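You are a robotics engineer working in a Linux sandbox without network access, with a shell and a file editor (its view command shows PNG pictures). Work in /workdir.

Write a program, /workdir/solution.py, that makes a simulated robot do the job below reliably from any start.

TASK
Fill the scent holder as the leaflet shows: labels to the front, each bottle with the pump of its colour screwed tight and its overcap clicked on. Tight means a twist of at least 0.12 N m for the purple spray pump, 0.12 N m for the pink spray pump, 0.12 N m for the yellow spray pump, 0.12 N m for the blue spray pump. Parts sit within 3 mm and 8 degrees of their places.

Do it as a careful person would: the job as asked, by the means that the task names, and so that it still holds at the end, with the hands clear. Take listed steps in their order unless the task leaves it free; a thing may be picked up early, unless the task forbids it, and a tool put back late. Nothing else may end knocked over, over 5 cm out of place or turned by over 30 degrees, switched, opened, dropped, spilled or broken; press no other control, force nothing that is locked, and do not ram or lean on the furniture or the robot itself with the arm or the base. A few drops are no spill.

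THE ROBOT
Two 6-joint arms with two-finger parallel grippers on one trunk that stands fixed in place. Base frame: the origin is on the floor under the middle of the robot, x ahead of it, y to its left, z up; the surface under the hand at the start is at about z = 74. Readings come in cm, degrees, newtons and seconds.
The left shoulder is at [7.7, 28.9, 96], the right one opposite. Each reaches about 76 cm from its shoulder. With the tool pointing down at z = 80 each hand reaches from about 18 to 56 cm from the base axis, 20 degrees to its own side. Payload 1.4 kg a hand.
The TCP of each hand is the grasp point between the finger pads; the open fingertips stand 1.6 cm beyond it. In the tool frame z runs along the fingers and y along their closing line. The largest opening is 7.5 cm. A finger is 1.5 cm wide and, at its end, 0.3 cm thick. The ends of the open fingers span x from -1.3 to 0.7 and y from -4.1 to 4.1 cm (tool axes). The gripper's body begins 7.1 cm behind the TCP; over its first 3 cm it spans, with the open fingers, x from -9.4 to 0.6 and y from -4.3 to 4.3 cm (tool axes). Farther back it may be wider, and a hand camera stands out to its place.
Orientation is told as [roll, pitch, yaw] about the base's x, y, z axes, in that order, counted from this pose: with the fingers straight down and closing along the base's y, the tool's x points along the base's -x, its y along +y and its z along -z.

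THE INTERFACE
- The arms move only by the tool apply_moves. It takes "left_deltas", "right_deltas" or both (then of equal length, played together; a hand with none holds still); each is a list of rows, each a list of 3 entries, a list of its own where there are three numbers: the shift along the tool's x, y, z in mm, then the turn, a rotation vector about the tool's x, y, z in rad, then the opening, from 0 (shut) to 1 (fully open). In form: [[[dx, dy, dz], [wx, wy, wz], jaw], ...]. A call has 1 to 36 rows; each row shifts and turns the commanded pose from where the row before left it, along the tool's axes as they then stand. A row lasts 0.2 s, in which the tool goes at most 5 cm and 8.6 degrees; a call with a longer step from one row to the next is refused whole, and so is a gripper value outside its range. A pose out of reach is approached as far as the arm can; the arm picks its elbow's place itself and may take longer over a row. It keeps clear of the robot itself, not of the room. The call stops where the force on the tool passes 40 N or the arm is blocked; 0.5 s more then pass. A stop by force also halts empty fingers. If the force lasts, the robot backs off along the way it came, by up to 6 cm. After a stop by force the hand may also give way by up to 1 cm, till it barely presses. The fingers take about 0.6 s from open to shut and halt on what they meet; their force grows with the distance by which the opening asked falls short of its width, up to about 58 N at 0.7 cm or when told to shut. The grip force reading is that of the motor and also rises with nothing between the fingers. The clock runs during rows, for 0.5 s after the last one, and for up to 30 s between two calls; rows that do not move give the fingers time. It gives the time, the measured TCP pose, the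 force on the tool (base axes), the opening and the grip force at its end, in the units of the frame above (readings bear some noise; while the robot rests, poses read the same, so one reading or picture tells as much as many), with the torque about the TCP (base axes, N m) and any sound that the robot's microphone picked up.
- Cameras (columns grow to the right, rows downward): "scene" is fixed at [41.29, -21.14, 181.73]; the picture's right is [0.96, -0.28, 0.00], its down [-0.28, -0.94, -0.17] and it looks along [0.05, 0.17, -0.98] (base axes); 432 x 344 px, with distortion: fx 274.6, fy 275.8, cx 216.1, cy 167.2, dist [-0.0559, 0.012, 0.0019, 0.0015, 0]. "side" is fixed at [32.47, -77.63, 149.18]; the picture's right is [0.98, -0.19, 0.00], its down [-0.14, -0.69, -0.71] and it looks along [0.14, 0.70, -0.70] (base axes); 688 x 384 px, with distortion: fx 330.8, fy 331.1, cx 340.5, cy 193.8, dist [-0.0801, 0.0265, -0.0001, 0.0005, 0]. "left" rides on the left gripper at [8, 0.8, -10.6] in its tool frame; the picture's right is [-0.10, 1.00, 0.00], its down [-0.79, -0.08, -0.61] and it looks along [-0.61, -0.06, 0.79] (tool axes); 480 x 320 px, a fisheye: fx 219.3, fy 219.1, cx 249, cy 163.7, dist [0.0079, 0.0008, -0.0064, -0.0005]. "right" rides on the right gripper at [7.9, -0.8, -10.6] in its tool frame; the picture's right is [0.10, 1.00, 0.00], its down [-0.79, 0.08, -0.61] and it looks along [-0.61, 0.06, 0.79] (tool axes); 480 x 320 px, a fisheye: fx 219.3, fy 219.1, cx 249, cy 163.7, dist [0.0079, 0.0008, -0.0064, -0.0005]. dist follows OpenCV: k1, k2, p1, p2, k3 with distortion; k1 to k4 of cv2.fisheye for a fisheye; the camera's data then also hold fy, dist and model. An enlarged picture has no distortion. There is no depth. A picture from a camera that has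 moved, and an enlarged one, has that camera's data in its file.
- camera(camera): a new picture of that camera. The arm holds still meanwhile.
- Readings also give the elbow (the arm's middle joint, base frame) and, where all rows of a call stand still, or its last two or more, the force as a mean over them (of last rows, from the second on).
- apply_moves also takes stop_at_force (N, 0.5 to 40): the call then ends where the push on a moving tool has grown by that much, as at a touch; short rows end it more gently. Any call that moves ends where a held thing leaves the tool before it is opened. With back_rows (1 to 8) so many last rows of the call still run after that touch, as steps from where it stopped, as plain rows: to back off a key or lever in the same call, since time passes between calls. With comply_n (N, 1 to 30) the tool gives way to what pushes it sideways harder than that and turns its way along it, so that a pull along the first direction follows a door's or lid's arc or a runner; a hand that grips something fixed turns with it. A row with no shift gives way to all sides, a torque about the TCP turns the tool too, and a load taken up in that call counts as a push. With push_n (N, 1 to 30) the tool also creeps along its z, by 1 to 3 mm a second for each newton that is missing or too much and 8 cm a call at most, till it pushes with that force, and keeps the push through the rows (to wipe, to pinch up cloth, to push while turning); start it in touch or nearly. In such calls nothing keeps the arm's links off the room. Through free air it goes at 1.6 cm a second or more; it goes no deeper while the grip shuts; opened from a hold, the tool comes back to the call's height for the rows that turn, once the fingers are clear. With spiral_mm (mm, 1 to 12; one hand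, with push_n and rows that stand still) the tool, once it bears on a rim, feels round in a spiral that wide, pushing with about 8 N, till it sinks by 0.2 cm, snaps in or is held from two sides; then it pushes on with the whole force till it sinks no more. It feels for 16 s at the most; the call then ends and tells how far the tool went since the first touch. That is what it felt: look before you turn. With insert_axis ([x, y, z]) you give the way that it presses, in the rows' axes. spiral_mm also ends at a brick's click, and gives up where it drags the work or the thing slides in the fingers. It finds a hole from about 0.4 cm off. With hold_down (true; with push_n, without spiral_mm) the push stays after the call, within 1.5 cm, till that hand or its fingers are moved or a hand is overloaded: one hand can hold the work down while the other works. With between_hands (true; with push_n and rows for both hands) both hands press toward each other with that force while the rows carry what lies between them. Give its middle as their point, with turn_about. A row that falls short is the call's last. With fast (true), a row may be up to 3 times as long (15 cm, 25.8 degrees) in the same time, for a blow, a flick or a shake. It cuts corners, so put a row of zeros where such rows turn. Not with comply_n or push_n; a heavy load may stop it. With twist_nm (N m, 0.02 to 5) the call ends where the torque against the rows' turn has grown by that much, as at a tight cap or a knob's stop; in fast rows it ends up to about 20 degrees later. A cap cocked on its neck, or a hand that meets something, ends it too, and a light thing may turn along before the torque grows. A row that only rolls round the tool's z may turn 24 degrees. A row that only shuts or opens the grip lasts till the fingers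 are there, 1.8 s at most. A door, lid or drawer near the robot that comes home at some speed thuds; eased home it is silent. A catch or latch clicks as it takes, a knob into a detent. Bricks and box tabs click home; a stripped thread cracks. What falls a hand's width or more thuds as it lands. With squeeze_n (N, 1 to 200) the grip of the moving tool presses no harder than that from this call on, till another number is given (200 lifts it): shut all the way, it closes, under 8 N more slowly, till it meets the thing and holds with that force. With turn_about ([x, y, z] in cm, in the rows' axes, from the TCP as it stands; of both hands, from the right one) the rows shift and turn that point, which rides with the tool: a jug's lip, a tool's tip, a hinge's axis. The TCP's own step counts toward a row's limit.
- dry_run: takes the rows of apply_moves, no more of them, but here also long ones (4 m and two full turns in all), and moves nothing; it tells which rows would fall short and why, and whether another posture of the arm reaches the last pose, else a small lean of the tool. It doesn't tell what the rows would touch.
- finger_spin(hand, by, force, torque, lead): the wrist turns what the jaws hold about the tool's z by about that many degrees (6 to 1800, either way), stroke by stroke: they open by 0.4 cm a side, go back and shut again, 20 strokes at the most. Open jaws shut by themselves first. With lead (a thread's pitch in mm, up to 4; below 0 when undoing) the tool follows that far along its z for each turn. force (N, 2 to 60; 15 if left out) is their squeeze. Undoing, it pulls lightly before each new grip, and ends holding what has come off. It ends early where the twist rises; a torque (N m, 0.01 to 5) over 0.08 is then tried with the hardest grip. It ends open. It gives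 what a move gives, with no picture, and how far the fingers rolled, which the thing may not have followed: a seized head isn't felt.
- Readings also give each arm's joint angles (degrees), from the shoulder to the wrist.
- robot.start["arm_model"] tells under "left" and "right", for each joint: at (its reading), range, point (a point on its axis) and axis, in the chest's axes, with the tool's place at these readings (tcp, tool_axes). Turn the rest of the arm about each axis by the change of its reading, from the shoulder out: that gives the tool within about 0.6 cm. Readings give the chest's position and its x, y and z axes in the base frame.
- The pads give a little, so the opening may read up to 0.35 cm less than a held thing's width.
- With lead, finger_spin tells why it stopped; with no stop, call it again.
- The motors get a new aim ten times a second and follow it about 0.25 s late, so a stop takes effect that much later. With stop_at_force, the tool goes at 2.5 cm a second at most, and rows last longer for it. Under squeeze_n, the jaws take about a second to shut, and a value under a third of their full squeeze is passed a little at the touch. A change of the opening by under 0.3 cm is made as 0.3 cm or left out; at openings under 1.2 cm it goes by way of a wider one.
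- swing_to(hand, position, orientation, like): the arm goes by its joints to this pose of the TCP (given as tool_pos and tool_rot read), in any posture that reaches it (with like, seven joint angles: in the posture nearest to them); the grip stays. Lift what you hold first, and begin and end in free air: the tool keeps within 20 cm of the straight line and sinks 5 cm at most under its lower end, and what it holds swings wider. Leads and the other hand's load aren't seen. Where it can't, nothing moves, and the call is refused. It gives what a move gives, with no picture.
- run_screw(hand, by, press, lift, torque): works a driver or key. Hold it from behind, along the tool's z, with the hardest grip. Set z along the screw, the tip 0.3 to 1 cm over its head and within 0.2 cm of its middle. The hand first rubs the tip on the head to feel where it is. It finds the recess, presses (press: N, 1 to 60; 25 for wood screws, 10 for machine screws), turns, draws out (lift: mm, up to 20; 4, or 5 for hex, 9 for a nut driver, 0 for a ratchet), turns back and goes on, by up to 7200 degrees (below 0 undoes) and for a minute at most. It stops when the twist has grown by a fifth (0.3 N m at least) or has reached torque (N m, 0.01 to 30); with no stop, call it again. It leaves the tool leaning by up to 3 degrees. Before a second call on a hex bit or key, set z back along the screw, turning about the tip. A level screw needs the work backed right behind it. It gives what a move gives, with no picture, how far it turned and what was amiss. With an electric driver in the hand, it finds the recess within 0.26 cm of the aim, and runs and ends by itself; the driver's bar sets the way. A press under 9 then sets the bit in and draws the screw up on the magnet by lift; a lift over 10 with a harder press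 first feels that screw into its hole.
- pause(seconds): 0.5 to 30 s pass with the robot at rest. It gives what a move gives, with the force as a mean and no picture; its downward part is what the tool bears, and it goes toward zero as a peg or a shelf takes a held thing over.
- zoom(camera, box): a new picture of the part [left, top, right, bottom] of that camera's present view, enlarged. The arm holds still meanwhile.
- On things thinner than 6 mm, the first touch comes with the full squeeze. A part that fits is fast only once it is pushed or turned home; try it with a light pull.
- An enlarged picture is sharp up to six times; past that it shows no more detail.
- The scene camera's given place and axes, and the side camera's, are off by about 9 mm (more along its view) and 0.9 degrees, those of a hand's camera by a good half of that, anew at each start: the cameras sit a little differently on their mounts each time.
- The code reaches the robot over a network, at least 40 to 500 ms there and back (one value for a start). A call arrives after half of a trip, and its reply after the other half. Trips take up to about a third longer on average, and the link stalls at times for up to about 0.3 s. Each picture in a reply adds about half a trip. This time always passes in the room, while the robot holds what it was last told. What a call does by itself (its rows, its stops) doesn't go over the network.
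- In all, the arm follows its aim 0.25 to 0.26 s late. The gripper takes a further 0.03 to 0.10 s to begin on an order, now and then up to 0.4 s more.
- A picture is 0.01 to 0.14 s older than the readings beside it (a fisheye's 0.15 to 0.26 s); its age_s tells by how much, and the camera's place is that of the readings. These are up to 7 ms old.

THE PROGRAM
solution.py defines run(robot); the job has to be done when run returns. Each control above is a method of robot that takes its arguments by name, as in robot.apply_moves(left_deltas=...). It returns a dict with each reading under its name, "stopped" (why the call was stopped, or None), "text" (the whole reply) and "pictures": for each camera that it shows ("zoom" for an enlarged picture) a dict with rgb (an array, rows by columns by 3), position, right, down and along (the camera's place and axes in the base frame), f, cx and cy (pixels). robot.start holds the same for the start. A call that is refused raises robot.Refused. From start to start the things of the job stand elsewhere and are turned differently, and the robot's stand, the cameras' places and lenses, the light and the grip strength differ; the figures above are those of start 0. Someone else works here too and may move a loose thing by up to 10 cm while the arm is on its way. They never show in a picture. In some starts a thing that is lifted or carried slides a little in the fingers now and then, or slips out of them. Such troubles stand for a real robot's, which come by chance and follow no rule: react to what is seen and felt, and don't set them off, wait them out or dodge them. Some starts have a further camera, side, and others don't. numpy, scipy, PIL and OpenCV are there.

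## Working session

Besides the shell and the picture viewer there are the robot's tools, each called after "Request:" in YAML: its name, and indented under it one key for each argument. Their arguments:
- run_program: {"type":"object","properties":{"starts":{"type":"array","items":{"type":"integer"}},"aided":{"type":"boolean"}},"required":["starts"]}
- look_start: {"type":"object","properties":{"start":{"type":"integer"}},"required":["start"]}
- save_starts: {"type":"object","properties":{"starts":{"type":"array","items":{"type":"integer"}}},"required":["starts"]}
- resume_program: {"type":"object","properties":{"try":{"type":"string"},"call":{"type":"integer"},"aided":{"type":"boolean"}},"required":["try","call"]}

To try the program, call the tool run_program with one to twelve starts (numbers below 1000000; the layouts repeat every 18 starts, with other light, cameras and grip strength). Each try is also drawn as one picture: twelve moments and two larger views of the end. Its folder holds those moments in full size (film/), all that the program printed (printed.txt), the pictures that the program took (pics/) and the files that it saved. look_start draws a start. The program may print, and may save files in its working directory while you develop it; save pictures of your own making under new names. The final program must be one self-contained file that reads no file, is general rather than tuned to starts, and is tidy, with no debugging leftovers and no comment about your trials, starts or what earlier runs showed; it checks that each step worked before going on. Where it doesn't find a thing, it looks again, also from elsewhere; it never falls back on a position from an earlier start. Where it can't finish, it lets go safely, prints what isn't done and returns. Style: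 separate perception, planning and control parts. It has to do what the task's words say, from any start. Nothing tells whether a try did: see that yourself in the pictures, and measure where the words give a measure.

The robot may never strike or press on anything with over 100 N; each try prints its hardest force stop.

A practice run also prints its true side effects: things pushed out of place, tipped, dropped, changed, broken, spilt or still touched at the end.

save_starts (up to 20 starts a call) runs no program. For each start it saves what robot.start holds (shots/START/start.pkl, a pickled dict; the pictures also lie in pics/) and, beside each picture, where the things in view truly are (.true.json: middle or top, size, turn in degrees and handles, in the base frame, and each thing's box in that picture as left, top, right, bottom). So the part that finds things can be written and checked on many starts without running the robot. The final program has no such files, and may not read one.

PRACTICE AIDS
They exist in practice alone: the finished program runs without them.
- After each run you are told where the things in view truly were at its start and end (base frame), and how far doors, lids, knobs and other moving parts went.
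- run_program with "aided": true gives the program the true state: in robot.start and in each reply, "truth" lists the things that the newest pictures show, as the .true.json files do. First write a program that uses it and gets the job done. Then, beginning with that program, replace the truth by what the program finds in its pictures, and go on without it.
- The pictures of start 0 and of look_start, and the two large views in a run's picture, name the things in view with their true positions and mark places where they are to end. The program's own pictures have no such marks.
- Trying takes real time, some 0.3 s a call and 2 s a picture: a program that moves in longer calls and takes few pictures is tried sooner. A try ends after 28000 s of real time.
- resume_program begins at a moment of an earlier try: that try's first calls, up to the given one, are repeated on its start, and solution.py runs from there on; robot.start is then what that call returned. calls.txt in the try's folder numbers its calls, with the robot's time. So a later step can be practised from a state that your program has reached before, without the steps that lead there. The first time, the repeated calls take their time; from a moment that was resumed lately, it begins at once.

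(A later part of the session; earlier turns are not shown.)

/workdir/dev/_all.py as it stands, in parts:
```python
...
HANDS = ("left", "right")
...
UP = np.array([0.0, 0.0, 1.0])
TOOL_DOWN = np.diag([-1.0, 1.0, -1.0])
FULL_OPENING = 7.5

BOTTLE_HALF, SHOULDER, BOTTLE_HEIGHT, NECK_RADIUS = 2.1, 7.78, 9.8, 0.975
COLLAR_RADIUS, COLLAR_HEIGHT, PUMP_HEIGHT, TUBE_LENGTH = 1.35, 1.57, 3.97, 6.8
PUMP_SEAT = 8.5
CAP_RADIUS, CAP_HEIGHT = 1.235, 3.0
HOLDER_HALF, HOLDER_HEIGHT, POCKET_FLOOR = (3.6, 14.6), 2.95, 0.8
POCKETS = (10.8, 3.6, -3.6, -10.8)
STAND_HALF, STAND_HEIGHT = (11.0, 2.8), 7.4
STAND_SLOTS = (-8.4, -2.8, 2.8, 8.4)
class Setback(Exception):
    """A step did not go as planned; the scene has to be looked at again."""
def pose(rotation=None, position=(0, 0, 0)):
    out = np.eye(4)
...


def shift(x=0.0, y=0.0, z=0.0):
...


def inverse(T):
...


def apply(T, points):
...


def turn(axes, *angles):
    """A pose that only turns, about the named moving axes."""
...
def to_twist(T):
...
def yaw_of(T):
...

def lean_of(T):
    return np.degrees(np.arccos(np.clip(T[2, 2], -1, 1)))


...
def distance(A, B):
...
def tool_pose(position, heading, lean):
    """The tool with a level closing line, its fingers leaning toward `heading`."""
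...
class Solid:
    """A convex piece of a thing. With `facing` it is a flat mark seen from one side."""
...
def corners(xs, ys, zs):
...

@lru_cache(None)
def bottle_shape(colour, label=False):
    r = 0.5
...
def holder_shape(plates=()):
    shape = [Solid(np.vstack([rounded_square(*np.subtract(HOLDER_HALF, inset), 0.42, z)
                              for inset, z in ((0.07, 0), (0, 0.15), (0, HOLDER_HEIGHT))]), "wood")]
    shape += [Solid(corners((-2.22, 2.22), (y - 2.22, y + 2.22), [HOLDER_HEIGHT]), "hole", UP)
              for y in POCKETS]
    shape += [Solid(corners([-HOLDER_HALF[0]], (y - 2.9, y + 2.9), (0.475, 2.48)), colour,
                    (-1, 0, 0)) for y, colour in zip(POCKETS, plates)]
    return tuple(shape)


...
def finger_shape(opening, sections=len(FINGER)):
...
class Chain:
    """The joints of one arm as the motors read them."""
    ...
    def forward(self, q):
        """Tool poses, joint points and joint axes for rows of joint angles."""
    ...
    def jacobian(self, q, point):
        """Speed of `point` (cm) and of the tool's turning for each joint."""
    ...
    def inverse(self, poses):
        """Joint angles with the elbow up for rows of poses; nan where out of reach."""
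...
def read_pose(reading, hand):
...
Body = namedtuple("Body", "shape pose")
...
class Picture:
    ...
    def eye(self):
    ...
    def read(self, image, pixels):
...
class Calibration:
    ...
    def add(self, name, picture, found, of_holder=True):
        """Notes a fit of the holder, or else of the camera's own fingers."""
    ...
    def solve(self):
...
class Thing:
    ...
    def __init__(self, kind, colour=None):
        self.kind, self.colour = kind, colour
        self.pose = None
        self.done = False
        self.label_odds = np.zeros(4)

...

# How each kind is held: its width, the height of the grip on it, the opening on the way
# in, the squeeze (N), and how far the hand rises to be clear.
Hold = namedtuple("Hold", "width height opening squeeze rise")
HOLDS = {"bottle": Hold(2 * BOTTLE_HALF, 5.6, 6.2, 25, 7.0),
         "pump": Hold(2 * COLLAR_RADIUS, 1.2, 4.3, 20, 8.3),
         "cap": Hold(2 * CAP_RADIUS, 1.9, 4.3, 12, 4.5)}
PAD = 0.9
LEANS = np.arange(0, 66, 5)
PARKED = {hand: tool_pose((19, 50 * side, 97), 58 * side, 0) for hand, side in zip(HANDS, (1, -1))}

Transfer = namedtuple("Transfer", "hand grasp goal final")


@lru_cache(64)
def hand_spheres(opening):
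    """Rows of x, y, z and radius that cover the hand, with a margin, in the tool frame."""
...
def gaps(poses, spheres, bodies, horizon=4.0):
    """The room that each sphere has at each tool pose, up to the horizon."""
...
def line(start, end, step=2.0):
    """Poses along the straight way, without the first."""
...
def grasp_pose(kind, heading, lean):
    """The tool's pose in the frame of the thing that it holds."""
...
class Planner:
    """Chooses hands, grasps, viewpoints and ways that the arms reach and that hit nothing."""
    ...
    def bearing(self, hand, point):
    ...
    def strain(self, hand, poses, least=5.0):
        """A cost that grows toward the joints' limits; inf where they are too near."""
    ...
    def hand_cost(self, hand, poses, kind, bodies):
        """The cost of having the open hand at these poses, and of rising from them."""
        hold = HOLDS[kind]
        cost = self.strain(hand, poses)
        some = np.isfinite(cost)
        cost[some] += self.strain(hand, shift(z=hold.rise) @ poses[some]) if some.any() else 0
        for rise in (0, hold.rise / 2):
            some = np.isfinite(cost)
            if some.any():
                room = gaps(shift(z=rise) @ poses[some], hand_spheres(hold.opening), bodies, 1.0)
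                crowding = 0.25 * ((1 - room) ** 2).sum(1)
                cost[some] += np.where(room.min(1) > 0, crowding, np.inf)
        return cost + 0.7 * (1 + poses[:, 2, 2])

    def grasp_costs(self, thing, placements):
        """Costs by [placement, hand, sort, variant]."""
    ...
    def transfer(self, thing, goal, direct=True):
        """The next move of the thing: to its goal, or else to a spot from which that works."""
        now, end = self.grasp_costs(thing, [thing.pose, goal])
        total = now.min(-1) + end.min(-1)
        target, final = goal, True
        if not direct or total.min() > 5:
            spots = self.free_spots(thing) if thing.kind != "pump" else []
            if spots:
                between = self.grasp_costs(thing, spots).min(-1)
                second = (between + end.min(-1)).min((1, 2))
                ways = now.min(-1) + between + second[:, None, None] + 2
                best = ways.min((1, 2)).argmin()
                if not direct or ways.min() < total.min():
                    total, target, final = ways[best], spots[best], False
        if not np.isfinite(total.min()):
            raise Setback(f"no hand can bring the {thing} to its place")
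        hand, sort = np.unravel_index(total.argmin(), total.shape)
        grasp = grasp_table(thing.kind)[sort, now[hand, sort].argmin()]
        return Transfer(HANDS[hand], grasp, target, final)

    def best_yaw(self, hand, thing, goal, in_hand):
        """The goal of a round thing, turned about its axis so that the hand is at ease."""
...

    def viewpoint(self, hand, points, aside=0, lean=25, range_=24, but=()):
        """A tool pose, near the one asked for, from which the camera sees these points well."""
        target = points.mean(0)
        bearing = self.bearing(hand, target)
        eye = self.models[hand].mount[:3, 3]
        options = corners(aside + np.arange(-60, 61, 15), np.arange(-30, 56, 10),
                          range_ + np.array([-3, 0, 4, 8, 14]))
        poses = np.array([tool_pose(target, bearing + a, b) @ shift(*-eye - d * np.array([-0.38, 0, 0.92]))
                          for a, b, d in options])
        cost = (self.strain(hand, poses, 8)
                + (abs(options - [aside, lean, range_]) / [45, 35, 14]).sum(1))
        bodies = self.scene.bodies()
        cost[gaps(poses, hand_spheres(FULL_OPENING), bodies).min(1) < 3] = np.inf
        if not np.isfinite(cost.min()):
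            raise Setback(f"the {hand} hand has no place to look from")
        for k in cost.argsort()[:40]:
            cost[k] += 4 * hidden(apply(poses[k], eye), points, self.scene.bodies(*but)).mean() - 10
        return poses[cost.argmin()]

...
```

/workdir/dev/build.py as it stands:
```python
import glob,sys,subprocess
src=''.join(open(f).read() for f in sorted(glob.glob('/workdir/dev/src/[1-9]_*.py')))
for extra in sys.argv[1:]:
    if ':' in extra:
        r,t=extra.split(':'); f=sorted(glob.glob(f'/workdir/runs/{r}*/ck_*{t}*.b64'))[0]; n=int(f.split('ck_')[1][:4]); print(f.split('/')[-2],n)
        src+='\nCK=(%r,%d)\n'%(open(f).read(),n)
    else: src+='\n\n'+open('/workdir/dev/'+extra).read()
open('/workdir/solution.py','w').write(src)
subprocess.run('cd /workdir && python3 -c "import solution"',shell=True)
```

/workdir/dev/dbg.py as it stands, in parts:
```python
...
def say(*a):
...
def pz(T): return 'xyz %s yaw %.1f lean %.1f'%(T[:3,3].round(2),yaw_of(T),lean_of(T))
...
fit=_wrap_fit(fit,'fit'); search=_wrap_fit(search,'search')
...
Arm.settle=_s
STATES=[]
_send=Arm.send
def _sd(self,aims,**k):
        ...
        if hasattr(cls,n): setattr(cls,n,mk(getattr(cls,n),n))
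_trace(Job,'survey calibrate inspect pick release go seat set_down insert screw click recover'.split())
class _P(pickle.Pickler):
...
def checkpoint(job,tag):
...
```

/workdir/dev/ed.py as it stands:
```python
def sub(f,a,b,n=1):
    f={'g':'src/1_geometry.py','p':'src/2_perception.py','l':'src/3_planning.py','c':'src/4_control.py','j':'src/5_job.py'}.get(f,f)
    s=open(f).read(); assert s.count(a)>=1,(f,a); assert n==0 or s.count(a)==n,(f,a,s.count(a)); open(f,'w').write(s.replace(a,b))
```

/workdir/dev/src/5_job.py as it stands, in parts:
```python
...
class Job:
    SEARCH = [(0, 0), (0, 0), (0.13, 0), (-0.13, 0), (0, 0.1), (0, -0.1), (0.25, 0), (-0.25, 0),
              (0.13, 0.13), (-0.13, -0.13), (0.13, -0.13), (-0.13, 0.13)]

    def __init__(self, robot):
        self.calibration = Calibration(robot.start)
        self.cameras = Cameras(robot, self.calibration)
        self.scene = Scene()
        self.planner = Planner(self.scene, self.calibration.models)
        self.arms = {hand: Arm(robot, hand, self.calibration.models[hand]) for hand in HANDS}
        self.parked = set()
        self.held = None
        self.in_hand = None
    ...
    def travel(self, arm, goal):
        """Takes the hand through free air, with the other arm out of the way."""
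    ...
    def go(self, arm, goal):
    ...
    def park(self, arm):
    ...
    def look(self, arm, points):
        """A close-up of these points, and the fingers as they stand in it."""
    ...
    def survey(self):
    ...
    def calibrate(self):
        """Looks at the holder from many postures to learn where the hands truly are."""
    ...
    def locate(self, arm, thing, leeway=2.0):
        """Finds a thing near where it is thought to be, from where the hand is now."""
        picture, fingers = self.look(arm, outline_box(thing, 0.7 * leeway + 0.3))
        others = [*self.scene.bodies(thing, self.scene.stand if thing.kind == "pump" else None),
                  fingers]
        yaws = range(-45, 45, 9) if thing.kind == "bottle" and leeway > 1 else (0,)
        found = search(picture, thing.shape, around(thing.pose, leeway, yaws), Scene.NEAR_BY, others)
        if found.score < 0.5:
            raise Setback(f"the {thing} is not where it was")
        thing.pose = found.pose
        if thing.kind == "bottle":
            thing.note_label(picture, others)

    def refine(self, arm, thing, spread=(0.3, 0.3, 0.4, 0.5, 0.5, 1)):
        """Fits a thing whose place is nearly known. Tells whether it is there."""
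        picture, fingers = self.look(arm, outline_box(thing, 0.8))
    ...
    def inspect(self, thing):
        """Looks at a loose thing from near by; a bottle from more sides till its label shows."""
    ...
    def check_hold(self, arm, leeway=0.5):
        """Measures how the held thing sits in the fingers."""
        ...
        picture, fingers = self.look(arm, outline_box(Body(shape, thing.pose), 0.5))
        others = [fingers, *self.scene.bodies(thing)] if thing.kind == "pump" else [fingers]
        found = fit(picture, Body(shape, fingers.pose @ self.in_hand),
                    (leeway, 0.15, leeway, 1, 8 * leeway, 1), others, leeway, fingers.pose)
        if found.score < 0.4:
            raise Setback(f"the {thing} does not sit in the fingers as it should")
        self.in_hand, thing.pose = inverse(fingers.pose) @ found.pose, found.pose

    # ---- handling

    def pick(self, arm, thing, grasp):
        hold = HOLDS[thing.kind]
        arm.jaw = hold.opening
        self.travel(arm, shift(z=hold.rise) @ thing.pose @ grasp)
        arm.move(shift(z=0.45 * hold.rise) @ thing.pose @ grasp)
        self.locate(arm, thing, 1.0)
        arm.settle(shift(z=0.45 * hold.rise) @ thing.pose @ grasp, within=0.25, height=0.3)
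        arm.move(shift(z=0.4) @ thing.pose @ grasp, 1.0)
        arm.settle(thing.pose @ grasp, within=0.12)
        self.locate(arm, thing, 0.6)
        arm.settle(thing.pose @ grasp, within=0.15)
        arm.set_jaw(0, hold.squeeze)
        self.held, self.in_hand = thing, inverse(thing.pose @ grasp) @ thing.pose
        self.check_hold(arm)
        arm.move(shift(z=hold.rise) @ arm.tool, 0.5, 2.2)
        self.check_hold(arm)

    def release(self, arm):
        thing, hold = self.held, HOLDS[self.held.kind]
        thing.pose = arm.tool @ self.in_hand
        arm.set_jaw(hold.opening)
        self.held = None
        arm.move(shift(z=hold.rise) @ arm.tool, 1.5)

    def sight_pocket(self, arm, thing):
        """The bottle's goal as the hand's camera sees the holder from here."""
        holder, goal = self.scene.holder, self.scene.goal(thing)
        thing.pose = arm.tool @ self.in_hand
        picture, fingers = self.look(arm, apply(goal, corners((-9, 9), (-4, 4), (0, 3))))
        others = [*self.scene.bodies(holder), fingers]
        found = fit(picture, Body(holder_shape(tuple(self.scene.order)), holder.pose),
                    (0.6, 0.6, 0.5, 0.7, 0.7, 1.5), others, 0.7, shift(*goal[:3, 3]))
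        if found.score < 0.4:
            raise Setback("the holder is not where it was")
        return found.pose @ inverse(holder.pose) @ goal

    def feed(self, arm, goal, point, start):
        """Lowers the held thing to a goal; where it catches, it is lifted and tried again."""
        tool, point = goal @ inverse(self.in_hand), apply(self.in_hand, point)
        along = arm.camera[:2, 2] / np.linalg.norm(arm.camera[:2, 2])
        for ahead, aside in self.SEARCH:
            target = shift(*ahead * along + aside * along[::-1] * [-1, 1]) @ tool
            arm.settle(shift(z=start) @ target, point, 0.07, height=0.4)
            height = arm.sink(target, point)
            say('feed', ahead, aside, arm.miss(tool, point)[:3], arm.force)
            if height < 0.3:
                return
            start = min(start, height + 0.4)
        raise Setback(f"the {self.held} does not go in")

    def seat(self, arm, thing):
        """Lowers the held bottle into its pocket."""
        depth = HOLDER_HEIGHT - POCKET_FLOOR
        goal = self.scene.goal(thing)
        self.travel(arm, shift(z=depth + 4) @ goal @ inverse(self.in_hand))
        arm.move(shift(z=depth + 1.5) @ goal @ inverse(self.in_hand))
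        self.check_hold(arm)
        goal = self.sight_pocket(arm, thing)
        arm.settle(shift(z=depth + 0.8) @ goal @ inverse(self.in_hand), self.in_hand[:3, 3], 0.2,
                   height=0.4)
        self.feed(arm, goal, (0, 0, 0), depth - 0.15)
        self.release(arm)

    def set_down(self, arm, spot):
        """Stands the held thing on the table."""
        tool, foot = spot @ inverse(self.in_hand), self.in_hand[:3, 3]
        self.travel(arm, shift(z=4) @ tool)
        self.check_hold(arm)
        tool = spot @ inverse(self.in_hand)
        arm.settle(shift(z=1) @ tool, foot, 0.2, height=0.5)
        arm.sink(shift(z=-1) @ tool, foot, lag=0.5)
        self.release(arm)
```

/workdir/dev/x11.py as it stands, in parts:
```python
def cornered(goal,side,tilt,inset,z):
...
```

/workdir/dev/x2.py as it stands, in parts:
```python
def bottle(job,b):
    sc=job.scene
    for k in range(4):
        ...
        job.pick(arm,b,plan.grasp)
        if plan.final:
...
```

View /workdir/dev/m.png

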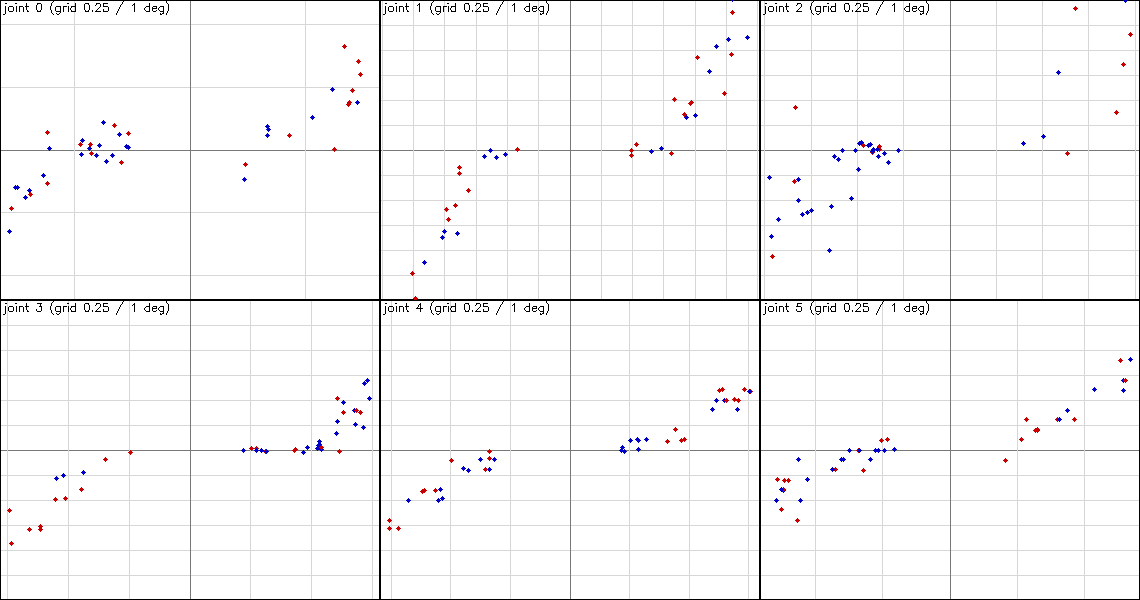

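```bash
cd /workdir/dev; cp -r src src_bak1; cat > src/4_control.py <<'EOF'


# ======================================================================================
# Control
# ======================================================================================

class Arm:
    """Moves one arm. Each joint is aimed past its goal by as much as friction holds it back.

    A joint cannot creep: it sticks, then jumps. Steps below a degree are therefore made by
    a short pulse of its aim, of which it follows the share YIELD beyond a dead zone.
    """

    FRICTION = np.radians([0.45, 1.65, 1.1, 0.85, 0.85, 0.8])
    STIFFNESS = np.array([80, 80, 80, 10, 10, 10])
    STILL, PLAY, LONGEST_TAP = np.radians([0.06, 0.2, 0.9])
    YIELD = 0.42
    ALL, SHOULDER, SIDEWAYS = np.array([[1] * 6, [0, 1, 0, 0, 0, 0], [0.25, 0, 0, 1, 1, 0]])
    TAPPED_TOGETHER = np.array([[0, 1, 0, 0, 0, 1], [0, 0, 1, 0, 1, 0], [1, 0, 0, 1, 0, 0]])

    def __init__(self, robot, hand, model):
        self.robot, self.hand, self.model, self.chain = robot, hand, model, model.chain
        self.sounds = []
        self.note(robot.start)
        self.aim, self.drive, self.aim_known = self.q.copy(), self.q.copy(), False
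        self.bias, self.band, self.dead = np.zeros(6), self.FRICTION.copy(), 1.55 * self.FRICTION
        self.sense = np.zeros(6)
        self.jaw = FULL_OPENING

    def note(self, reading):
        """Takes over a reply; the tool's place refines the coarser joint readings."""
        self.reading = reading
        q = np.radians(np.array(reading[self.hand + "_joint angles"])[Chain.MOVING])
        place = self.chain.forward(q)[0][0, :3, 3]
        slopes = self.chain.jacobian(q, place)[:3]
        miss = np.array(reading[self.hand + "_tool_pos"]) - place
        self.q = q + slopes.T @ np.linalg.solve(slopes @ slopes.T + 400 * np.eye(3), miss)
        self.width = reading[self.hand + "_gripper_width"]
        self.force = np.array(reading[self.hand + "_wrist_force"])
        self.torque = np.array(reading[self.hand + "_ft_torque"])
        if reading.get("heard"):
            self.sounds.append(str(reading["heard"]))

    @property
    def tool(self):
        return self.model.tool(self.q)

    @property
    def camera(self):
        return self.tool @ self.model.mount

    @property
    def fingers(self):
        return Body(finger_shape(round(self.width, 1)), self.tool)

    @property
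    def twist(self):
        """The torque against a clockwise turn about the vertical, as the last joint feels it."""
        along = read_pose(self.reading, self.hand)[:3, 2]
        return self.torque @ along / along[2]

    def heard(self, *words):
        return any(word in sound for sound in self.sounds for word in words)

    def swing(self, q):
        """Goes to these joint angles by an absolute command, so the aim is known again."""
        T = self.chain.forward(q)[0][0]
        angles = Rotation.from_matrix(T[:3, :3] @ TOOL_DOWN).as_euler("xyz", degrees=True)
        self.note(self.robot.swing_to(hand=self.hand, position=T[:3, 3].tolist(),
                                      orientation=angles.tolist(),
                                      like=np.insert(np.degrees(q), 2, 0).tolist()))
        self.aim, self.aim_known = q.copy(), True
        self.bias[:], self.sense[:] = 0, 0

    def send(self, aims, **options):
        """Plays joint aims as rows of tool steps."""
        low, high = self.chain.limits
        aims = np.clip(aims, low + 0.01, high - 0.01)
        poses = self.chain.forward(np.vstack([self.aim, aims]))[0]
        rows, last = [], poses[0]
        for target in poses[1:]:
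            step = to_twist(inverse(last) @ target)
            parts = int(max(np.linalg.norm(step[:3]) / 4.8, np.linalg.norm(step[3:]) / 0.145)) + 1
            spin = Rotation.from_rotvec(-np.outer(np.arange(parts), step[3:] / parts))
            rows += [[move.tolist(), (step[3:] / parts).tolist(), self.jaw / FULL_OPENING]
                     for move in spin.apply(10 * step[:3] / parts)]
            last = target
        for first in range(0, len(rows), 36):
            self.note(self.robot.apply_moves(**{self.hand + "_deltas": rows[first:first + 36]},
                                             **options))
            if self.reading["stopped"]:
                self.aim, self.aim_known = self.q + self.bias, False
                raise Setback(f"the {self.hand} arm was stopped: {self.reading['stopped']}")
        self.aim = aims[-1]

    def set_jaw(self, opening, squeeze=None):
        self.jaw = opening
        options = {} if squeeze is None else {"squeeze_n": squeeze}
        self.send([self.aim] * (2 if squeeze is None else 4), **options)

    def follow_joints(self, goals):
        """Drives the joints through these angles; at the end they ease off, lest they creep."""
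        goals = np.array(goals)
        for k in range(len(goals) - 2, -1, -1):
            goals[k] = np.clip(goals[k + 1], goals[k] - self.PLAY, goals[k] + self.PLAY)
        aims, q, slack = [], self.q, self.aim - self.q
        for goal in goals:
            moving = abs(goal - q) > self.STILL
            sense = np.sign(goal - q)
            slack = np.where(moving, self.bias + sense * self.band, slack)
            self.sense = np.where(moving, sense, self.sense)
            q = np.where(moving, goal, q)
            aims.append(q + slack)
        self.drive = aims[-1]
        eased = q + self.bias + np.clip(slack - self.bias, -0.4 * self.band, 0.4 * self.band)
        self.send(aims + [self.drive] * 3 + [eased])

    def follow(self, poses):
        goals = self.model.joints(poses)
        if np.isnan(goals).any():
            raise Setback(f"a pose is out of the {self.hand} arm's reach")
        self.follow_joints(goals)

    def learn(self, before, old_sense, driven=True):
        """Joints that have just moved freely show where their friction lets go."""
        moved = (self.q - before) * self.sense > self.STILL
        excess = (self.drive - self.q - self.bias) * self.sense - self.band
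        excess = np.where(driven & (moved | (excess > 0)), excess, 0)
        widen = np.clip(self.band + excess / 2 * (old_sense == -self.sense),
                        0.5 * self.FRICTION, 1.7 * self.FRICTION) - self.band
        self.band += widen
        self.bias += (excess - widen) * self.sense

    def move(self, goal, step=1.5, leg=10.0):
        """Goes straight to a pose through free air; each leg makes up for the one before."""
        for target in line(self.tool, goal, leg):
            before, old_sense = self.q, self.sense
            self.follow(line(self.tool, target, step))
            self.learn(before, old_sense)

    def tap(self, step):
        """Makes a small step of the joints by pulses, and learns their dead zones from it."""
        before, rest, sense = self.q, self.q + self.bias, np.sign(step)
        pulses = (sense * self.dead + step / self.YIELD) * self.TAPPED_TOGETHER
        self.send([rest, *(aim for pulse in pulses if pulse.any() for aim in (rest + pulse, rest)),
                   rest + step])
        lack = (step - self.q + before) * sense / self.YIELD
        lack = np.where(abs(self.q - before) < self.STILL, np.maximum(lack, 0.3 * self.FRICTION), lack)
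        self.bias += 0.35 * lack * sense
        self.dead = np.clip(self.dead + 0.35 * lack * abs(sense), self.FRICTION, 2.4 * self.FRICTION)
        self.sense = self.sense * (sense == 0)

    def miss(self, goal, point):
        """What the tool lacks to the goal: the shift of a point in its frame, and the turn."""
        tool = self.tool
        return np.r_[apply(goal, point) - apply(tool, point),
                     Rotation.from_matrix(goal[:3, :3] @ tool[:3, :3].T).as_rotvec()]

    def height(self, goal, point):
        """How far the point still stands above its goal."""
        return -self.miss(goal, point)[2]

    def slopes(self, point):
        return self.chain.jacobian(self.q, apply(self.tool, point))

    def joint_step(self, miss, slopes, least, joints=ALL):
        """The step that makes up for a miss, without the joints that would hardly move."""
        for _ in range(3):
            usable = slopes * joints
            step = joints * np.linalg.solve(usable.T @ usable + 2 * np.eye(6), usable.T @ miss)
            joints = joints * (abs(step) > least)
        return step * (joints > 0)

    def correct(self, weights, miss, point, joints=ALL):
        """One step against a weighted miss. Tells whether any joint was worth moving."""
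        slopes = weights @ self.slopes(point)
        step = self.joint_step(weights @ miss, slopes, 0.02 / (np.linalg.norm(slopes, axis=0) + 1e-6),
                               joints)
        if abs(step).max() > self.LONGEST_TAP:
            before, old_sense = self.q, self.sense
            step *= abs(step) > 0.25 * self.FRICTION
            self.follow_joints([self.q + step])
            self.learn(before, old_sense, step != 0)
        elif step.any():
            self.tap(step)
        return step.any()

    def settle(self, goal, point=(0, 0, PAD), within=0.1, tries=6, height=1.0):
        """Corrects until the point is within reach of its goal. Returns what is left."""
        weights = np.diag([1, 1, height, 7, 7, 7])
        for attempt in range(tries + 1):
            miss = self.miss(goal, point)
            left = np.linalg.norm((weights @ miss).reshape(2, 3), axis=1).max()
            if left < within or attempt == tries or not self.correct(weights, miss, point):
                return left

    def line_up(self, goal, point, within=0.04, tries=7):
        """Brings the point, sideways, onto the arc on which the shoulder lowers it to its goal."""
        for attempt in range(tries + 1):
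            miss, arc = self.miss(goal, point), self.slopes(point)[:3, 1]
            weights = np.c_[np.eye(2), -arc[:2] / arc[2], np.zeros((2, 3))]
            left = np.linalg.norm(weights @ miss)
            if (left < within or attempt == tries
                    or not self.correct(weights, miss, point, self.SIDEWAYS)):
                return left

    def plunge(self, goal, point, lag=0.9):
        """Lowers the point by the shoulder alone until it catches. Returns the height left."""
        rest, slope = self.q + self.bias, -self.slopes(point)[2, 1]
        height = asked = start = self.height(goal, point)
        while height > 0.05 and height - asked < lag:
            asked = min(asked, height) - 0.35
            self.send([rest + self.SHOULDER * ((start - asked) / slope + self.band)] * 4)
            height = self.height(goal, point)
        return height

    def sink(self, goal, point, step=0.4, lag=0.7):
        """Goes straight down in short steps until it catches. Returns the height left."""
        weights = np.diag([1, 1, 1, 7, 7, 7])
        height = asked = self.height(goal, point)
        while height > 0.1 and height - asked < lag:
            asked = min(asked, height) - step
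            self.follow_joints([self.q + self.joint_step(
                weights @ self.miss(shift(z=asked) @ goal, point), weights @ self.slopes(point),
                0.15 * self.FRICTION)])
            height = self.height(goal, point)
        return height

    def press(self, point, forces, done, give=0.6):
        """Presses down at a point of the tool, ever harder, until `done` says so."""
        rest, start = self.q + self.bias, self.tool
        per_newton = -self.slopes(point)[2] / 100 / self.STIFFNESS
        for force in forces:
            self.send([rest + force * per_newton] * 4)
            if done() or np.linalg.norm(self.miss(start, point)[:3]) > give:
                break
        self.send([self.q + self.bias + share * force * per_newton for share in (0.7, 0.4, 0.2, 0)])
EOF
python3 - <<'EOF'
from ed import sub
sub('l','''# How each kind is held: its width, the height of the grip on it, the opening on the way
# in, the squeeze (N), and how far the hand rises to be clear.
Hold = namedtuple("Hold", "width height opening squeeze rise")
HOLDS = {"bottle": Hold(2 * BOTTLE_HALF, 5.6, 6.2, 25, 7.0),
         "pump": Hold(2 * COLLAR_RADIUS, 1.2, 4.3, 20, 8.3),
         "cap": Hold(2 * CAP_RADIUS, 1.9, 4.3, 12, 4.5)}
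''','''# How each kind is held: its width, the height of the grip on it, the opening on the way in,
# the squeeze (N), how far the empty hand rises to be clear of it, and how far it is lifted.
Hold = namedtuple("Hold", "width height opening squeeze rise lift")
HOLDS = {"bottle": Hold(2 * BOTTLE_HALF, 5.6, 6.2, 25, 7.0, 7.0),
         "pump": Hold(2 * COLLAR_RADIUS, 1.2, 4.3, 20, 5.0, 8.3),
         "cap": Hold(2 * CAP_RADIUS, 1.9, 4.3, 12, 4.5, 4.5)}
FINGERTIP = np.array([0.5, 0.0, 1.6])
''')
sub('l','''Transfer = namedtuple("Transfer", "hand grasp goal final")
''','''Transfer = namedtuple("Transfer", "hand grasp goal final")
Stroke = namedtuple("Stroke", "hand lean first last")
''')
sub('l','''self.strain(hand, shift(z=hold.rise) @ poses[some])''','''self.strain(hand, shift(z=hold.lift) @ poses[some])''')
sub('l','''@lru_cache(None)
def grasp_table''','''def cornered(goal, side, tilt, inset, height):
    """A bottle tilted toward one corner of its pocket, its lowest edge `inset` from both walls."""
    side = np.array(side, float)
    tilted = pose(Rotation.from_rotvec(np.radians(tilt) * np.r_[-side[1], side[0], 0]).as_matrix())
    return (goal @ shift(*side * (POCKET_HALF - inset), HOLDER_HEIGHT - POCKET_FLOOR + height)
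            @ tilted @ inverse(shift(*bottle_corner(side))))


def bottle_corner(side):
    return np.r_[np.multiply(side, BOTTLE_HALF), BOTTLE_BEVEL]


@lru_cache(None)
def grasp_table''')
sub('l','''        total = now.min(-1) + end.min(-1)
''','''        if thing.kind == "bottle":
            end = (end + self.grasp_costs(thing, [cornered(goal, side, TILT, 0, 0)
                                                  for side in SIDES]).min(0)) / 2
        total = now.min(-1) + end.min(-1)
''')
sub('l','''LEANS = np.arange(0, 66, 5)
''','''LEANS = np.arange(0, 66, 5)
TILT, SIDES = 9, ((1, 1), (1, -1), (-1, 1), (-1, -1))
''')
sub('l','''    def viewpoint(self''','''    def best_corner(self, hand, thing, goal, in_hand):
        """The corner of its pocket toward which the held bottle is best tilted."""
        poses = np.array([cornered(goal, side, TILT, 0, 0) for side in SIDES]) @ inverse(in_hand)
        cost = (self.strain(hand, poses) + self.strain(hand, shift(z=3) @ poses)
                + 0.5 * (2 - gaps(poses, hand_spheres(HOLDS["bottle"].width),
                                  self.scene.bodies(thing), 2.0).min(1)) ** 2)
        if not np.isfinite(cost.min()):
            raise Setback(f"the {hand} hand cannot place the {thing} as it holds it")
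        return SIDES[cost.argmin()]

    def stroke(self, pump, hands=HANDS):
        """The hand, lean and headings that give the longest easy turn of a pump's collar."""
        headings = np.arange(180, -181, -5)
        bodies = self.scene.bodies(pump)
        options = []
        for hand, lean in itertools.product(hands, range(0, 46, 5)):
            poses = np.array([shift(*pump.pose[:3, 3]) @ grasp_pose("pump", heading, lean)
                              for heading in headings])
            easy = ((self.strain(hand, poses, 8) < 1.2)
                    & np.isfinite(self.strain(hand, shift(z=HOLDS["pump"].rise) @ poses, 2))
                    & (gaps(poses, hand_spheres(HOLDS["pump"].opening), bodies).min(1) > 0.25))
            changes = np.flatnonzero(np.diff(np.r_[0, easy, 0])).reshape(-1, 2)
            options += [Stroke(hand, lean, headings[a], headings[b - 1]) for a, b in changes]
        options = [option for option in options if option.first - option.last >= 30]
        if not options:
            raise Setback(f"no hand can turn the {pump}")
        return max(options, key=lambda o: min(o.first - o.last, 190) - 0.8 * abs(o.lean - 15))

    def pressing(self, thing, top, busy):
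        """The hand and tool pose with which to press on top of a thing; `busy` is near already."""
        options = corners(np.arange(-100, 101, 10), np.arange(5, 41, 5), [0])
        poses = np.array([tool_pose(top, heading, lean) @ shift(*-FINGERTIP)
                          for heading, lean, _ in options])
        room = gaps(poses, hand_spheres(0.0), self.scene.bodies(thing), 2.0).min(1)
        costs = np.array([self.strain(hand, poses, 8) + self.strain(hand, shift(z=3) @ poses)
                          + abs(options[:, 0] - self.bearing(hand, top)) / 90
                          + options[:, 1] / 20 + (2 - room) + 0.6 * (hand != busy) for hand in HANDS])
        if not np.isfinite(costs.min()):
            raise Setback(f"no hand can press on the {thing}")
        hand, best = np.unravel_index(costs.argmin(), costs.shape)
        return HANDS[hand], poses[best]

    def viewpoint(self''')
sub('g','''BOTTLE_HALF, SHOULDER, BOTTLE_HEIGHT, NECK_RADIUS = 2.1, 7.78, 9.8, 0.975
''','''BOTTLE_HALF, BOTTLE_BEVEL, SHOULDER, BOTTLE_HEIGHT, NECK_RADIUS = 2.1, 0.42, 7.78, 9.8, 0.975
''')
sub('g','''PUMP_SEAT = 8.5
''','''PUMP_SEAT, THREAD_START, THREAD_PITCH, FERRULE_HEIGHT = 8.5, 9.1, 0.3, 0.86
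''')
sub('g','''POCKETS = (10.8, 3.6, -3.6, -10.8)
''','''POCKETS, POCKET_HALF = (10.8, 3.6, -3.6, -10.8), 2.22
''')
sub('g','''    shape += [Solid(corners((-2.22, 2.22), (y - 2.22, y + 2.22), [HOLDER_HEIGHT]), "hole", UP)
              for y in POCKETS]''','''    opening = corners(*[(-POCKET_HALF, POCKET_HALF)] * 2, [HOLDER_HEIGHT])
    shape += [Solid(opening + [0, y, 0], "hole", UP) for y in POCKETS]''')
sub('g','''def lean_of(T):''','''def heading_of(tool):
    return np.degrees(np.arctan2(-tool[0, 1], tool[1, 1]))


def lean_of(T):''')
sub('p','''        self.done = False
''','''        self.placed = self.done = False
''')
s=open('src/5_job.py').read()
i=s.index('    # ---- handling')
s=s[:i]+'''    # ---- handling

    def pick(self, arm, thing, grasp):
        hold = HOLDS[thing.kind]
        arm.jaw = hold.opening
        self.travel(arm, shift(z=hold.rise) @ thing.pose @ grasp)
        self.locate(arm, thing, 1.5)
        arm.move(shift(z=0.45 * hold.rise) @ thing.pose @ grasp)
        self.locate(arm, thing, 1.0)
        arm.settle(shift(z=0.45 * hold.rise) @ thing.pose @ grasp, within=0.25, height=0.3)
        arm.move(shift(z=0.4) @ thing.pose @ grasp, 1.0)
        arm.settle(thing.pose @ grasp, within=0.15)
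        self.locate(arm, thing, 0.6)
        arm.settle(thing.pose @ grasp, within=0.15)
        arm.set_jaw(0, hold.squeeze)
        self.held, self.in_hand = thing, inverse(thing.pose @ grasp) @ thing.pose
        self.check_hold(arm)
        arm.move(shift(z=hold.lift) @ arm.tool, 0.5, 2.2)
        self.check_hold(arm)

    def release(self, arm):
        thing, hold = self.held, HOLDS[self.held.kind]
        thing.pose = arm.tool @ self.in_hand
        self.held = None
        arm.set_jaw(hold.opening)
        arm.move(shift(z=hold.rise) @ arm.tool, 1.0, 3.6)

    def holding(self, T, height=0.0):
        """The tool pose that has the held thing this far above the pose T."""
        return shift(z=height) @ T @ inverse(self.in_hand)

    def set_down(self, arm, spot):
        """Stands the held thing on the table."""
        self.travel(arm, self.holding(spot, 4))
        self.check_hold(arm)
        foot = self.in_hand[:3, 3]
        arm.settle(self.holding(spot, 1), foot, 0.2, height=0.5)
        arm.sink(self.holding(spot, -1), foot, lag=0.5)
        self.release(arm)

    def feed(self, arm, sight, depth, point=(0, 0, 0)):
        """Lowers a round thing over an edge; where it catches, it is lifted and tried again.

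        `sight` measures the pose at which the thing is level with that edge.
        """
        along = arm.camera[:2, 2] / np.linalg.norm(arm.camera[:2, 2])
        gate = sight()
        for ahead, aside in self.SEARCH:
            offset = shift(*ahead * along + aside * along[::-1] * [-1, 1])
            lead = apply(self.in_hand, point)
            arm.settle(offset @ self.holding(gate, 0.45), lead, 0.17, 4, 0.8)
            gate = sight()
            lead = apply(self.in_hand, point)
            arm.line_up(offset @ self.holding(gate), lead)
            if arm.plunge(self.holding(gate, -depth), lead) < depth - 0.3:
                return
        raise Setback(f"the {self.held} does not go in")

    # ---- bottles

    def sight_pocket(self, arm, thing):
        """The bottle's goal as the hand's camera sees the holder from here."""
        self.check_hold(arm)
        holder, goal = self.scene.holder, self.scene.goal(thing)
        picture, fingers = self.look(arm, apply(goal, corners((-9, 9), (-4, 4), (0, 3))))
        others = [*self.scene.bodies(holder), fingers]
        found = fit(picture, Body(holder_shape(tuple(self.scene.order)), holder.pose),
                    (0.6, 0.6, 0.5, 0.7, 0.7, 1.5), others, 0.7, shift(*goal[:3, 3]))
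        if found.score < 0.4:
            raise Setback("the holder is not where it was")
        return found.pose @ inverse(holder.pose) @ goal

    def seat(self, arm, bottle):
        """Dips one corner of the bottle into its pocket, slides it to the walls and rights it."""
        goal = self.scene.goal(bottle)
        side = self.planner.best_corner(arm.hand, bottle, goal, self.in_hand)

        def at(*place):
            return self.holding(cornered(goal, side, *place))

        self.travel(arm, at(TILT, 0.4, 3.5))
        for _ in range(4):
            arm.move(at(TILT, 0.4, 1.4), 0.7)
            goal = self.sight_pocket(arm, bottle)
            corner = apply(self.in_hand, bottle_corner(side))
            arm.settle(at(TILT, 0.4, 0.6), corner, 0.17)
            arm.follow(line(arm.tool, at(TILT, 0.35, -0.3), 0.3))
            arm.follow(line(arm.tool, at(TILT, -0.5, -0.4), 0.3))
            arm.follow(np.vstack([line(at(TILT, -0.5, -0.4), at(2, -0.5, -0.65), 0.5),
                                  line(at(2, -0.5, -0.65), at(0, -0.3, -1.2), 0.3)]))
            if arm.sink(self.holding(goal), self.in_hand[:3, 3]) < 0.6:
                break
        else:
            raise Setback(f"the {bottle} does not go in")
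        self.release(arm)
        bottle.placed = True

    def check_seat(self, arm, bottle):
        """Makes sure that the bottle stands on the floor of its pocket, label to the front."""
        goal = self.scene.goal(bottle)
        self.locate(arm, bottle, 0.6)
        off = inverse(goal) @ bottle.pose
        if distance(goal, bottle.pose) > 0.7 or lean_of(off) > 5 or abs(yaw_of(off)) > 8:
            bottle.placed = False
            raise Setback(f"the {bottle} does not stand right in its pocket")
        bottle.pose = goal

    # ---- pumps

    def sight_neck(self, arm, bottle, height):
        """An upright pose on the bottle's axis, this high above its foot."""
        self.locate(arm, bottle, 0.6)
        return shift(*apply(bottle.pose, (0, 0, height)))

    def insert(self, arm, pump):
        """Threads the pump's tube into the bottle and sets its collar on the thread."""
        bottle = self.scene.bottles[pump.colour]
        mouth = shift(*apply(bottle.pose, (0, 0, BOTTLE_HEIGHT)))
        yaw = turn("Z", yaw_of(self.planner.best_yaw(arm.hand, pump, mouth, self.in_hand)))

        def sight():
            self.check_hold(arm)
            return self.sight_neck(arm, bottle, BOTTLE_HEIGHT) @ yaw

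        self.travel(arm, self.holding(mouth @ yaw, TUBE_LENGTH + 1.5))
        self.feed(arm, lambda: shift(z=TUBE_LENGTH) @ sight(), 0.9, (0, 0, -TUBE_LENGTH))
        arm.move(self.holding(sight(), 1.6), 0.5, 1.5)
        self.feed(arm, sight, BOTTLE_HEIGHT - THREAD_START + 0.2)
        self.release(arm)
        pump.placed = True

    def sight_collar(self, arm, pump):
        """Measures the pump on its bottle. Returns how far it stands above its seat."""
        bottle = self.scene.bottles[pump.colour]
        height = np.clip(apply(inverse(bottle.pose), pump.pose[:3, 3])[2], PUMP_SEAT, THREAD_START)
        pump.pose = self.sight_neck(arm, bottle, height)
        if not self.refine(arm, pump):
            raise Setback(f"the {pump} is not on its bottle")
        height = apply(inverse(bottle.pose), pump.pose[:3, 3])[2]
        pump.pose = shift(*apply(bottle.pose, (0, 0, height)))
        return height - PUMP_SEAT

    def screw(self, pump):
        """Turns the collar stroke by stroke until it is down and the twist has clearly risen."""
        stroke = self.planner.stroke(pump)
        arm, hold = self.arms[stroke.hand], HOLDS["pump"]

        def at(heading, rise=0.0):
            return shift(*pump.pose[:3, 3] + rise * UP) @ grasp_pose("pump", heading, stroke.lean)

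        def sweep(first, last, step, rise=0.0):
            headings = np.linspace(first, last, int(abs(last - first) / step) + 2)
            arm.follow(np.array([at(heading, rise) for heading in headings[1:]]))

        arm.jaw = hold.opening
        self.travel(arm, at(stroke.first, hold.rise))
        self.sight_collar(arm, pump)
        arm.move(at(stroke.first, 2.5))
        arm.settle(at(stroke.first, 2.5), within=0.25, height=0.3)
        arm.move(at(stroke.first), 1.0)
        sweep(stroke.first, stroke.first - 8, 4)
        free, squeeze, turned = [arm.twist], self.TURNING_SQUEEZE, 0
        headings = np.linspace(stroke.first - 8, stroke.last, (stroke.first - stroke.last) // 25 + 2)
        above = self.sight_collar(arm, pump)
        while turned < self.MOST_TURNS * 360:
            arm.settle(at(headings[0]), within=0.15)
            arm.set_jaw(0, squeeze)
            if abs(arm.width - hold.width + 0.15) > 0.45:
                raise Setback(f"the fingers miss the {pump}")
            twists = []
            for first, last in zip(headings, headings[1:]):
                sweep(first, last, 4, -0.15)
                twists.append(arm.twist)
                turned += first - last
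                tight = min(twists[-2:]) - np.median(free) > self.TIGHT and len(twists) > 1
                if tight:
                    break
            arm.set_jaw(hold.opening - 0.4)
            before, above = above, self.sight_collar(arm, pump)
            if tight and above < 0.2:
                arm.move(at(last, hold.rise), 1.0, 2.6)
                return
            if above > 0.2:
                free += twists
            if tight or max(before, above) < 0.08:
                squeeze = min(squeeze + 6, self.HARDEST_SQUEEZE)
            start = arm.q
            sweep(last, headings[0], 7)
            arm.learn(start, arm.sense)
        raise Setback(f"the {pump} does not get tight")

    # ---- overcaps

    def cover(self, arm, cap):
        """Slips the cap over the pump's head and ferrule."""
        bottle, pump = self.scene.bottles[cap.colour], self.scene.pumps[cap.colour]
        goal = self.planner.best_yaw(arm.hand, cap, self.scene.goal(cap), self.in_hand)
        yaw, head = turn("Z", yaw_of(goal)), PUMP_HEIGHT - COLLAR_HEIGHT

        def sight(height):
            self.check_hold(arm)
            pump.pose = self.sight_neck(arm, bottle, PUMP_SEAT)
            self.refine(arm, pump)
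            return shift(*apply(pump.pose, (0, 0, COLLAR_HEIGHT + height))) @ yaw

        self.travel(arm, self.holding(goal, head + 2))
        self.feed(arm, lambda: sight(head), 0.6)
        self.feed(arm, lambda: sight(FERRULE_HEIGHT), FERRULE_HEIGHT)
        self.release(arm)
        cap.placed = True

    def click(self, cap, busy):
        """Presses on the cap with the shut fingers until it snaps home."""
        hand, tool = self.planner.pressing(cap, apply(cap.pose, (0, 0, CAP_HEIGHT)), busy)
        arm = self.arms[hand]
        self.travel(arm, shift(z=3) @ tool)
        arm.set_jaw(5.0)
        if not self.refine(arm, cap):
            raise Setback(f"the {cap} is not on its pump")
        tool = shift(*apply(cap.pose, (0, 0, CAP_HEIGHT)) - apply(tool, FINGERTIP)) @ tool
        arm.set_jaw(0, 10)
        arm.move(shift(z=0.9) @ tool, 1.0)
        arm.settle(shift(z=0.5) @ tool, FINGERTIP, 0.17)
        arm.line_up(tool, FINGERTIP, 0.1)
        arm.plunge(shift(z=-1) @ tool, FINGERTIP)
        arm.press(FINGERTIP, range(5, 33, 3), lambda: arm.heard("snap", "click"))
        arm.move(shift(z=3) @ arm.tool, 1.0)
        if not any(arm.heard("snap", "click") for arm in self.arms.values()):
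            raise Setback(f"the {cap} does not click")

    # ---- the whole

    def bring(self, thing):
        """Takes a thing to its place, by way of the table if it needs another grip."""
        for _ in range(4):
            self.inspect(thing)
            plan = self.planner.transfer(thing, self.scene.goal(thing),
                                         thing.kind != "bottle" or thing.label_known)
            arm = self.arms[plan.hand]
            self.pick(arm, thing, plan.grasp)
            if plan.final:
                {"bottle": self.seat, "pump": self.insert, "cap": self.cover}[thing.kind](arm, thing)
                return arm
            self.set_down(arm, plan.goal)
        raise Setback(f"the {thing} cannot be gripped in the right way")

    def install(self, thing):
        for arm in self.arms.values():
            arm.sounds.clear()
        arm = self.bring(thing)
        if thing.kind == "bottle":
            self.check_seat(arm, thing)
        elif thing.kind == "pump":
            self.screw(thing)
        else:
            self.click(thing, arm.hand)
        thing.done = True
'''
s=s.replace('''              (0.13, 0.13), (-0.13, -0.13), (0.13, -0.13), (-0.13, 0.13)]
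''','''              (0.13, 0.13), (-0.13, -0.13), (0.13, -0.13), (-0.13, 0.13)]
    TURNING_SQUEEZE, HARDEST_SQUEEZE, TIGHT, MOST_TURNS = 24, 42, 0.18, 4
''')
open('src/5_job.py','w').write(s)
sub('dbg.py',"'survey calibrate inspect pick release go seat set_down insert screw click recover'","'survey calibrate inspect pick release go seat set_down insert screw cover click recover'")
sub('dbg.py','''STATES=[]
''','''_lu=Arm.line_up
def _l(self,goal,p,*a,**k):
    n=NC[0]; m=self.miss(goal,p); r=_lu(self,goal,p,*a,**k); say('    line_up',m[:3],'->',self.miss(goal,p)[:3],float(r),'in',NC[0]-n); return r
Arm.line_up=_l
def _mk(name):
    f=getattr(Arm,name)
    def g(self,goal,p,*a,**k):
        n=NC[0]; r=f(self,goal,p,*a,**k); say('   ',name,float(r),self.miss(goal,p)[:3],self.force,'in',NC[0]-n); return r
    setattr(Arm,name,g)
_mk('plunge'); _mk('sink')
_tw=Arm.twist.fget
Arm.twist=property(lambda self:(say('    twist %.3f head %.0f'%(_tw(self),heading_of(self.tool)),self.force),_tw(self))[1])
_sc=Job.sight_collar
Job.sight_collar=lambda self,arm,p:(lambda r:(say('  collar',float(r)),r)[1])(_sc(self,arm,p))
_st=Planner.stroke
Planner.stroke=lambda self,*a:(lambda r:(say(r),r)[1])(_st(self,*a))
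_pr=Arm.press
def _p(self,point,forces,done,*a):
    s=self.tool; return _pr(self,point,forces,lambda:(say('    press',self.force,self.miss(s,point)[:3],self.sounds),done())[1],*a)
Arm.press=_p
STATES=[]
''')
s=open('dbg.py').read(); i=s.index('def bottle(job,b)'); open('dbg.py','w').write(s[:i])
EOF
cat > x1.py <<'EOF'
@guarded
def run(robot):
    job=Job(robot)
    for arm in job.arms.values():
        arm.swing(arm.model.joints(PARKED[arm.hand])[0]); job.parked.add(arm.hand)
    job.survey(); job.calibrate(); sc=job.scene
    for t in sc.things: say(t,pz(t.pose) if t.pose is not None else None)
    checkpoint(job,'cal')
    for group in (sc.bottles,sc.pumps,sc.caps):
        for c in sc.order: job.install(group[c]); say('DONE',group[c]); checkpoint(job,c+group[c].kind)
    for arm in job.arms.values(): job.park(arm)
EOF
python3 build.py dbg.py x1.py
```

```text
Traceback (most recent call last):
  File "<stdin>", line 398, in <module>
ValueError: substring not found
```

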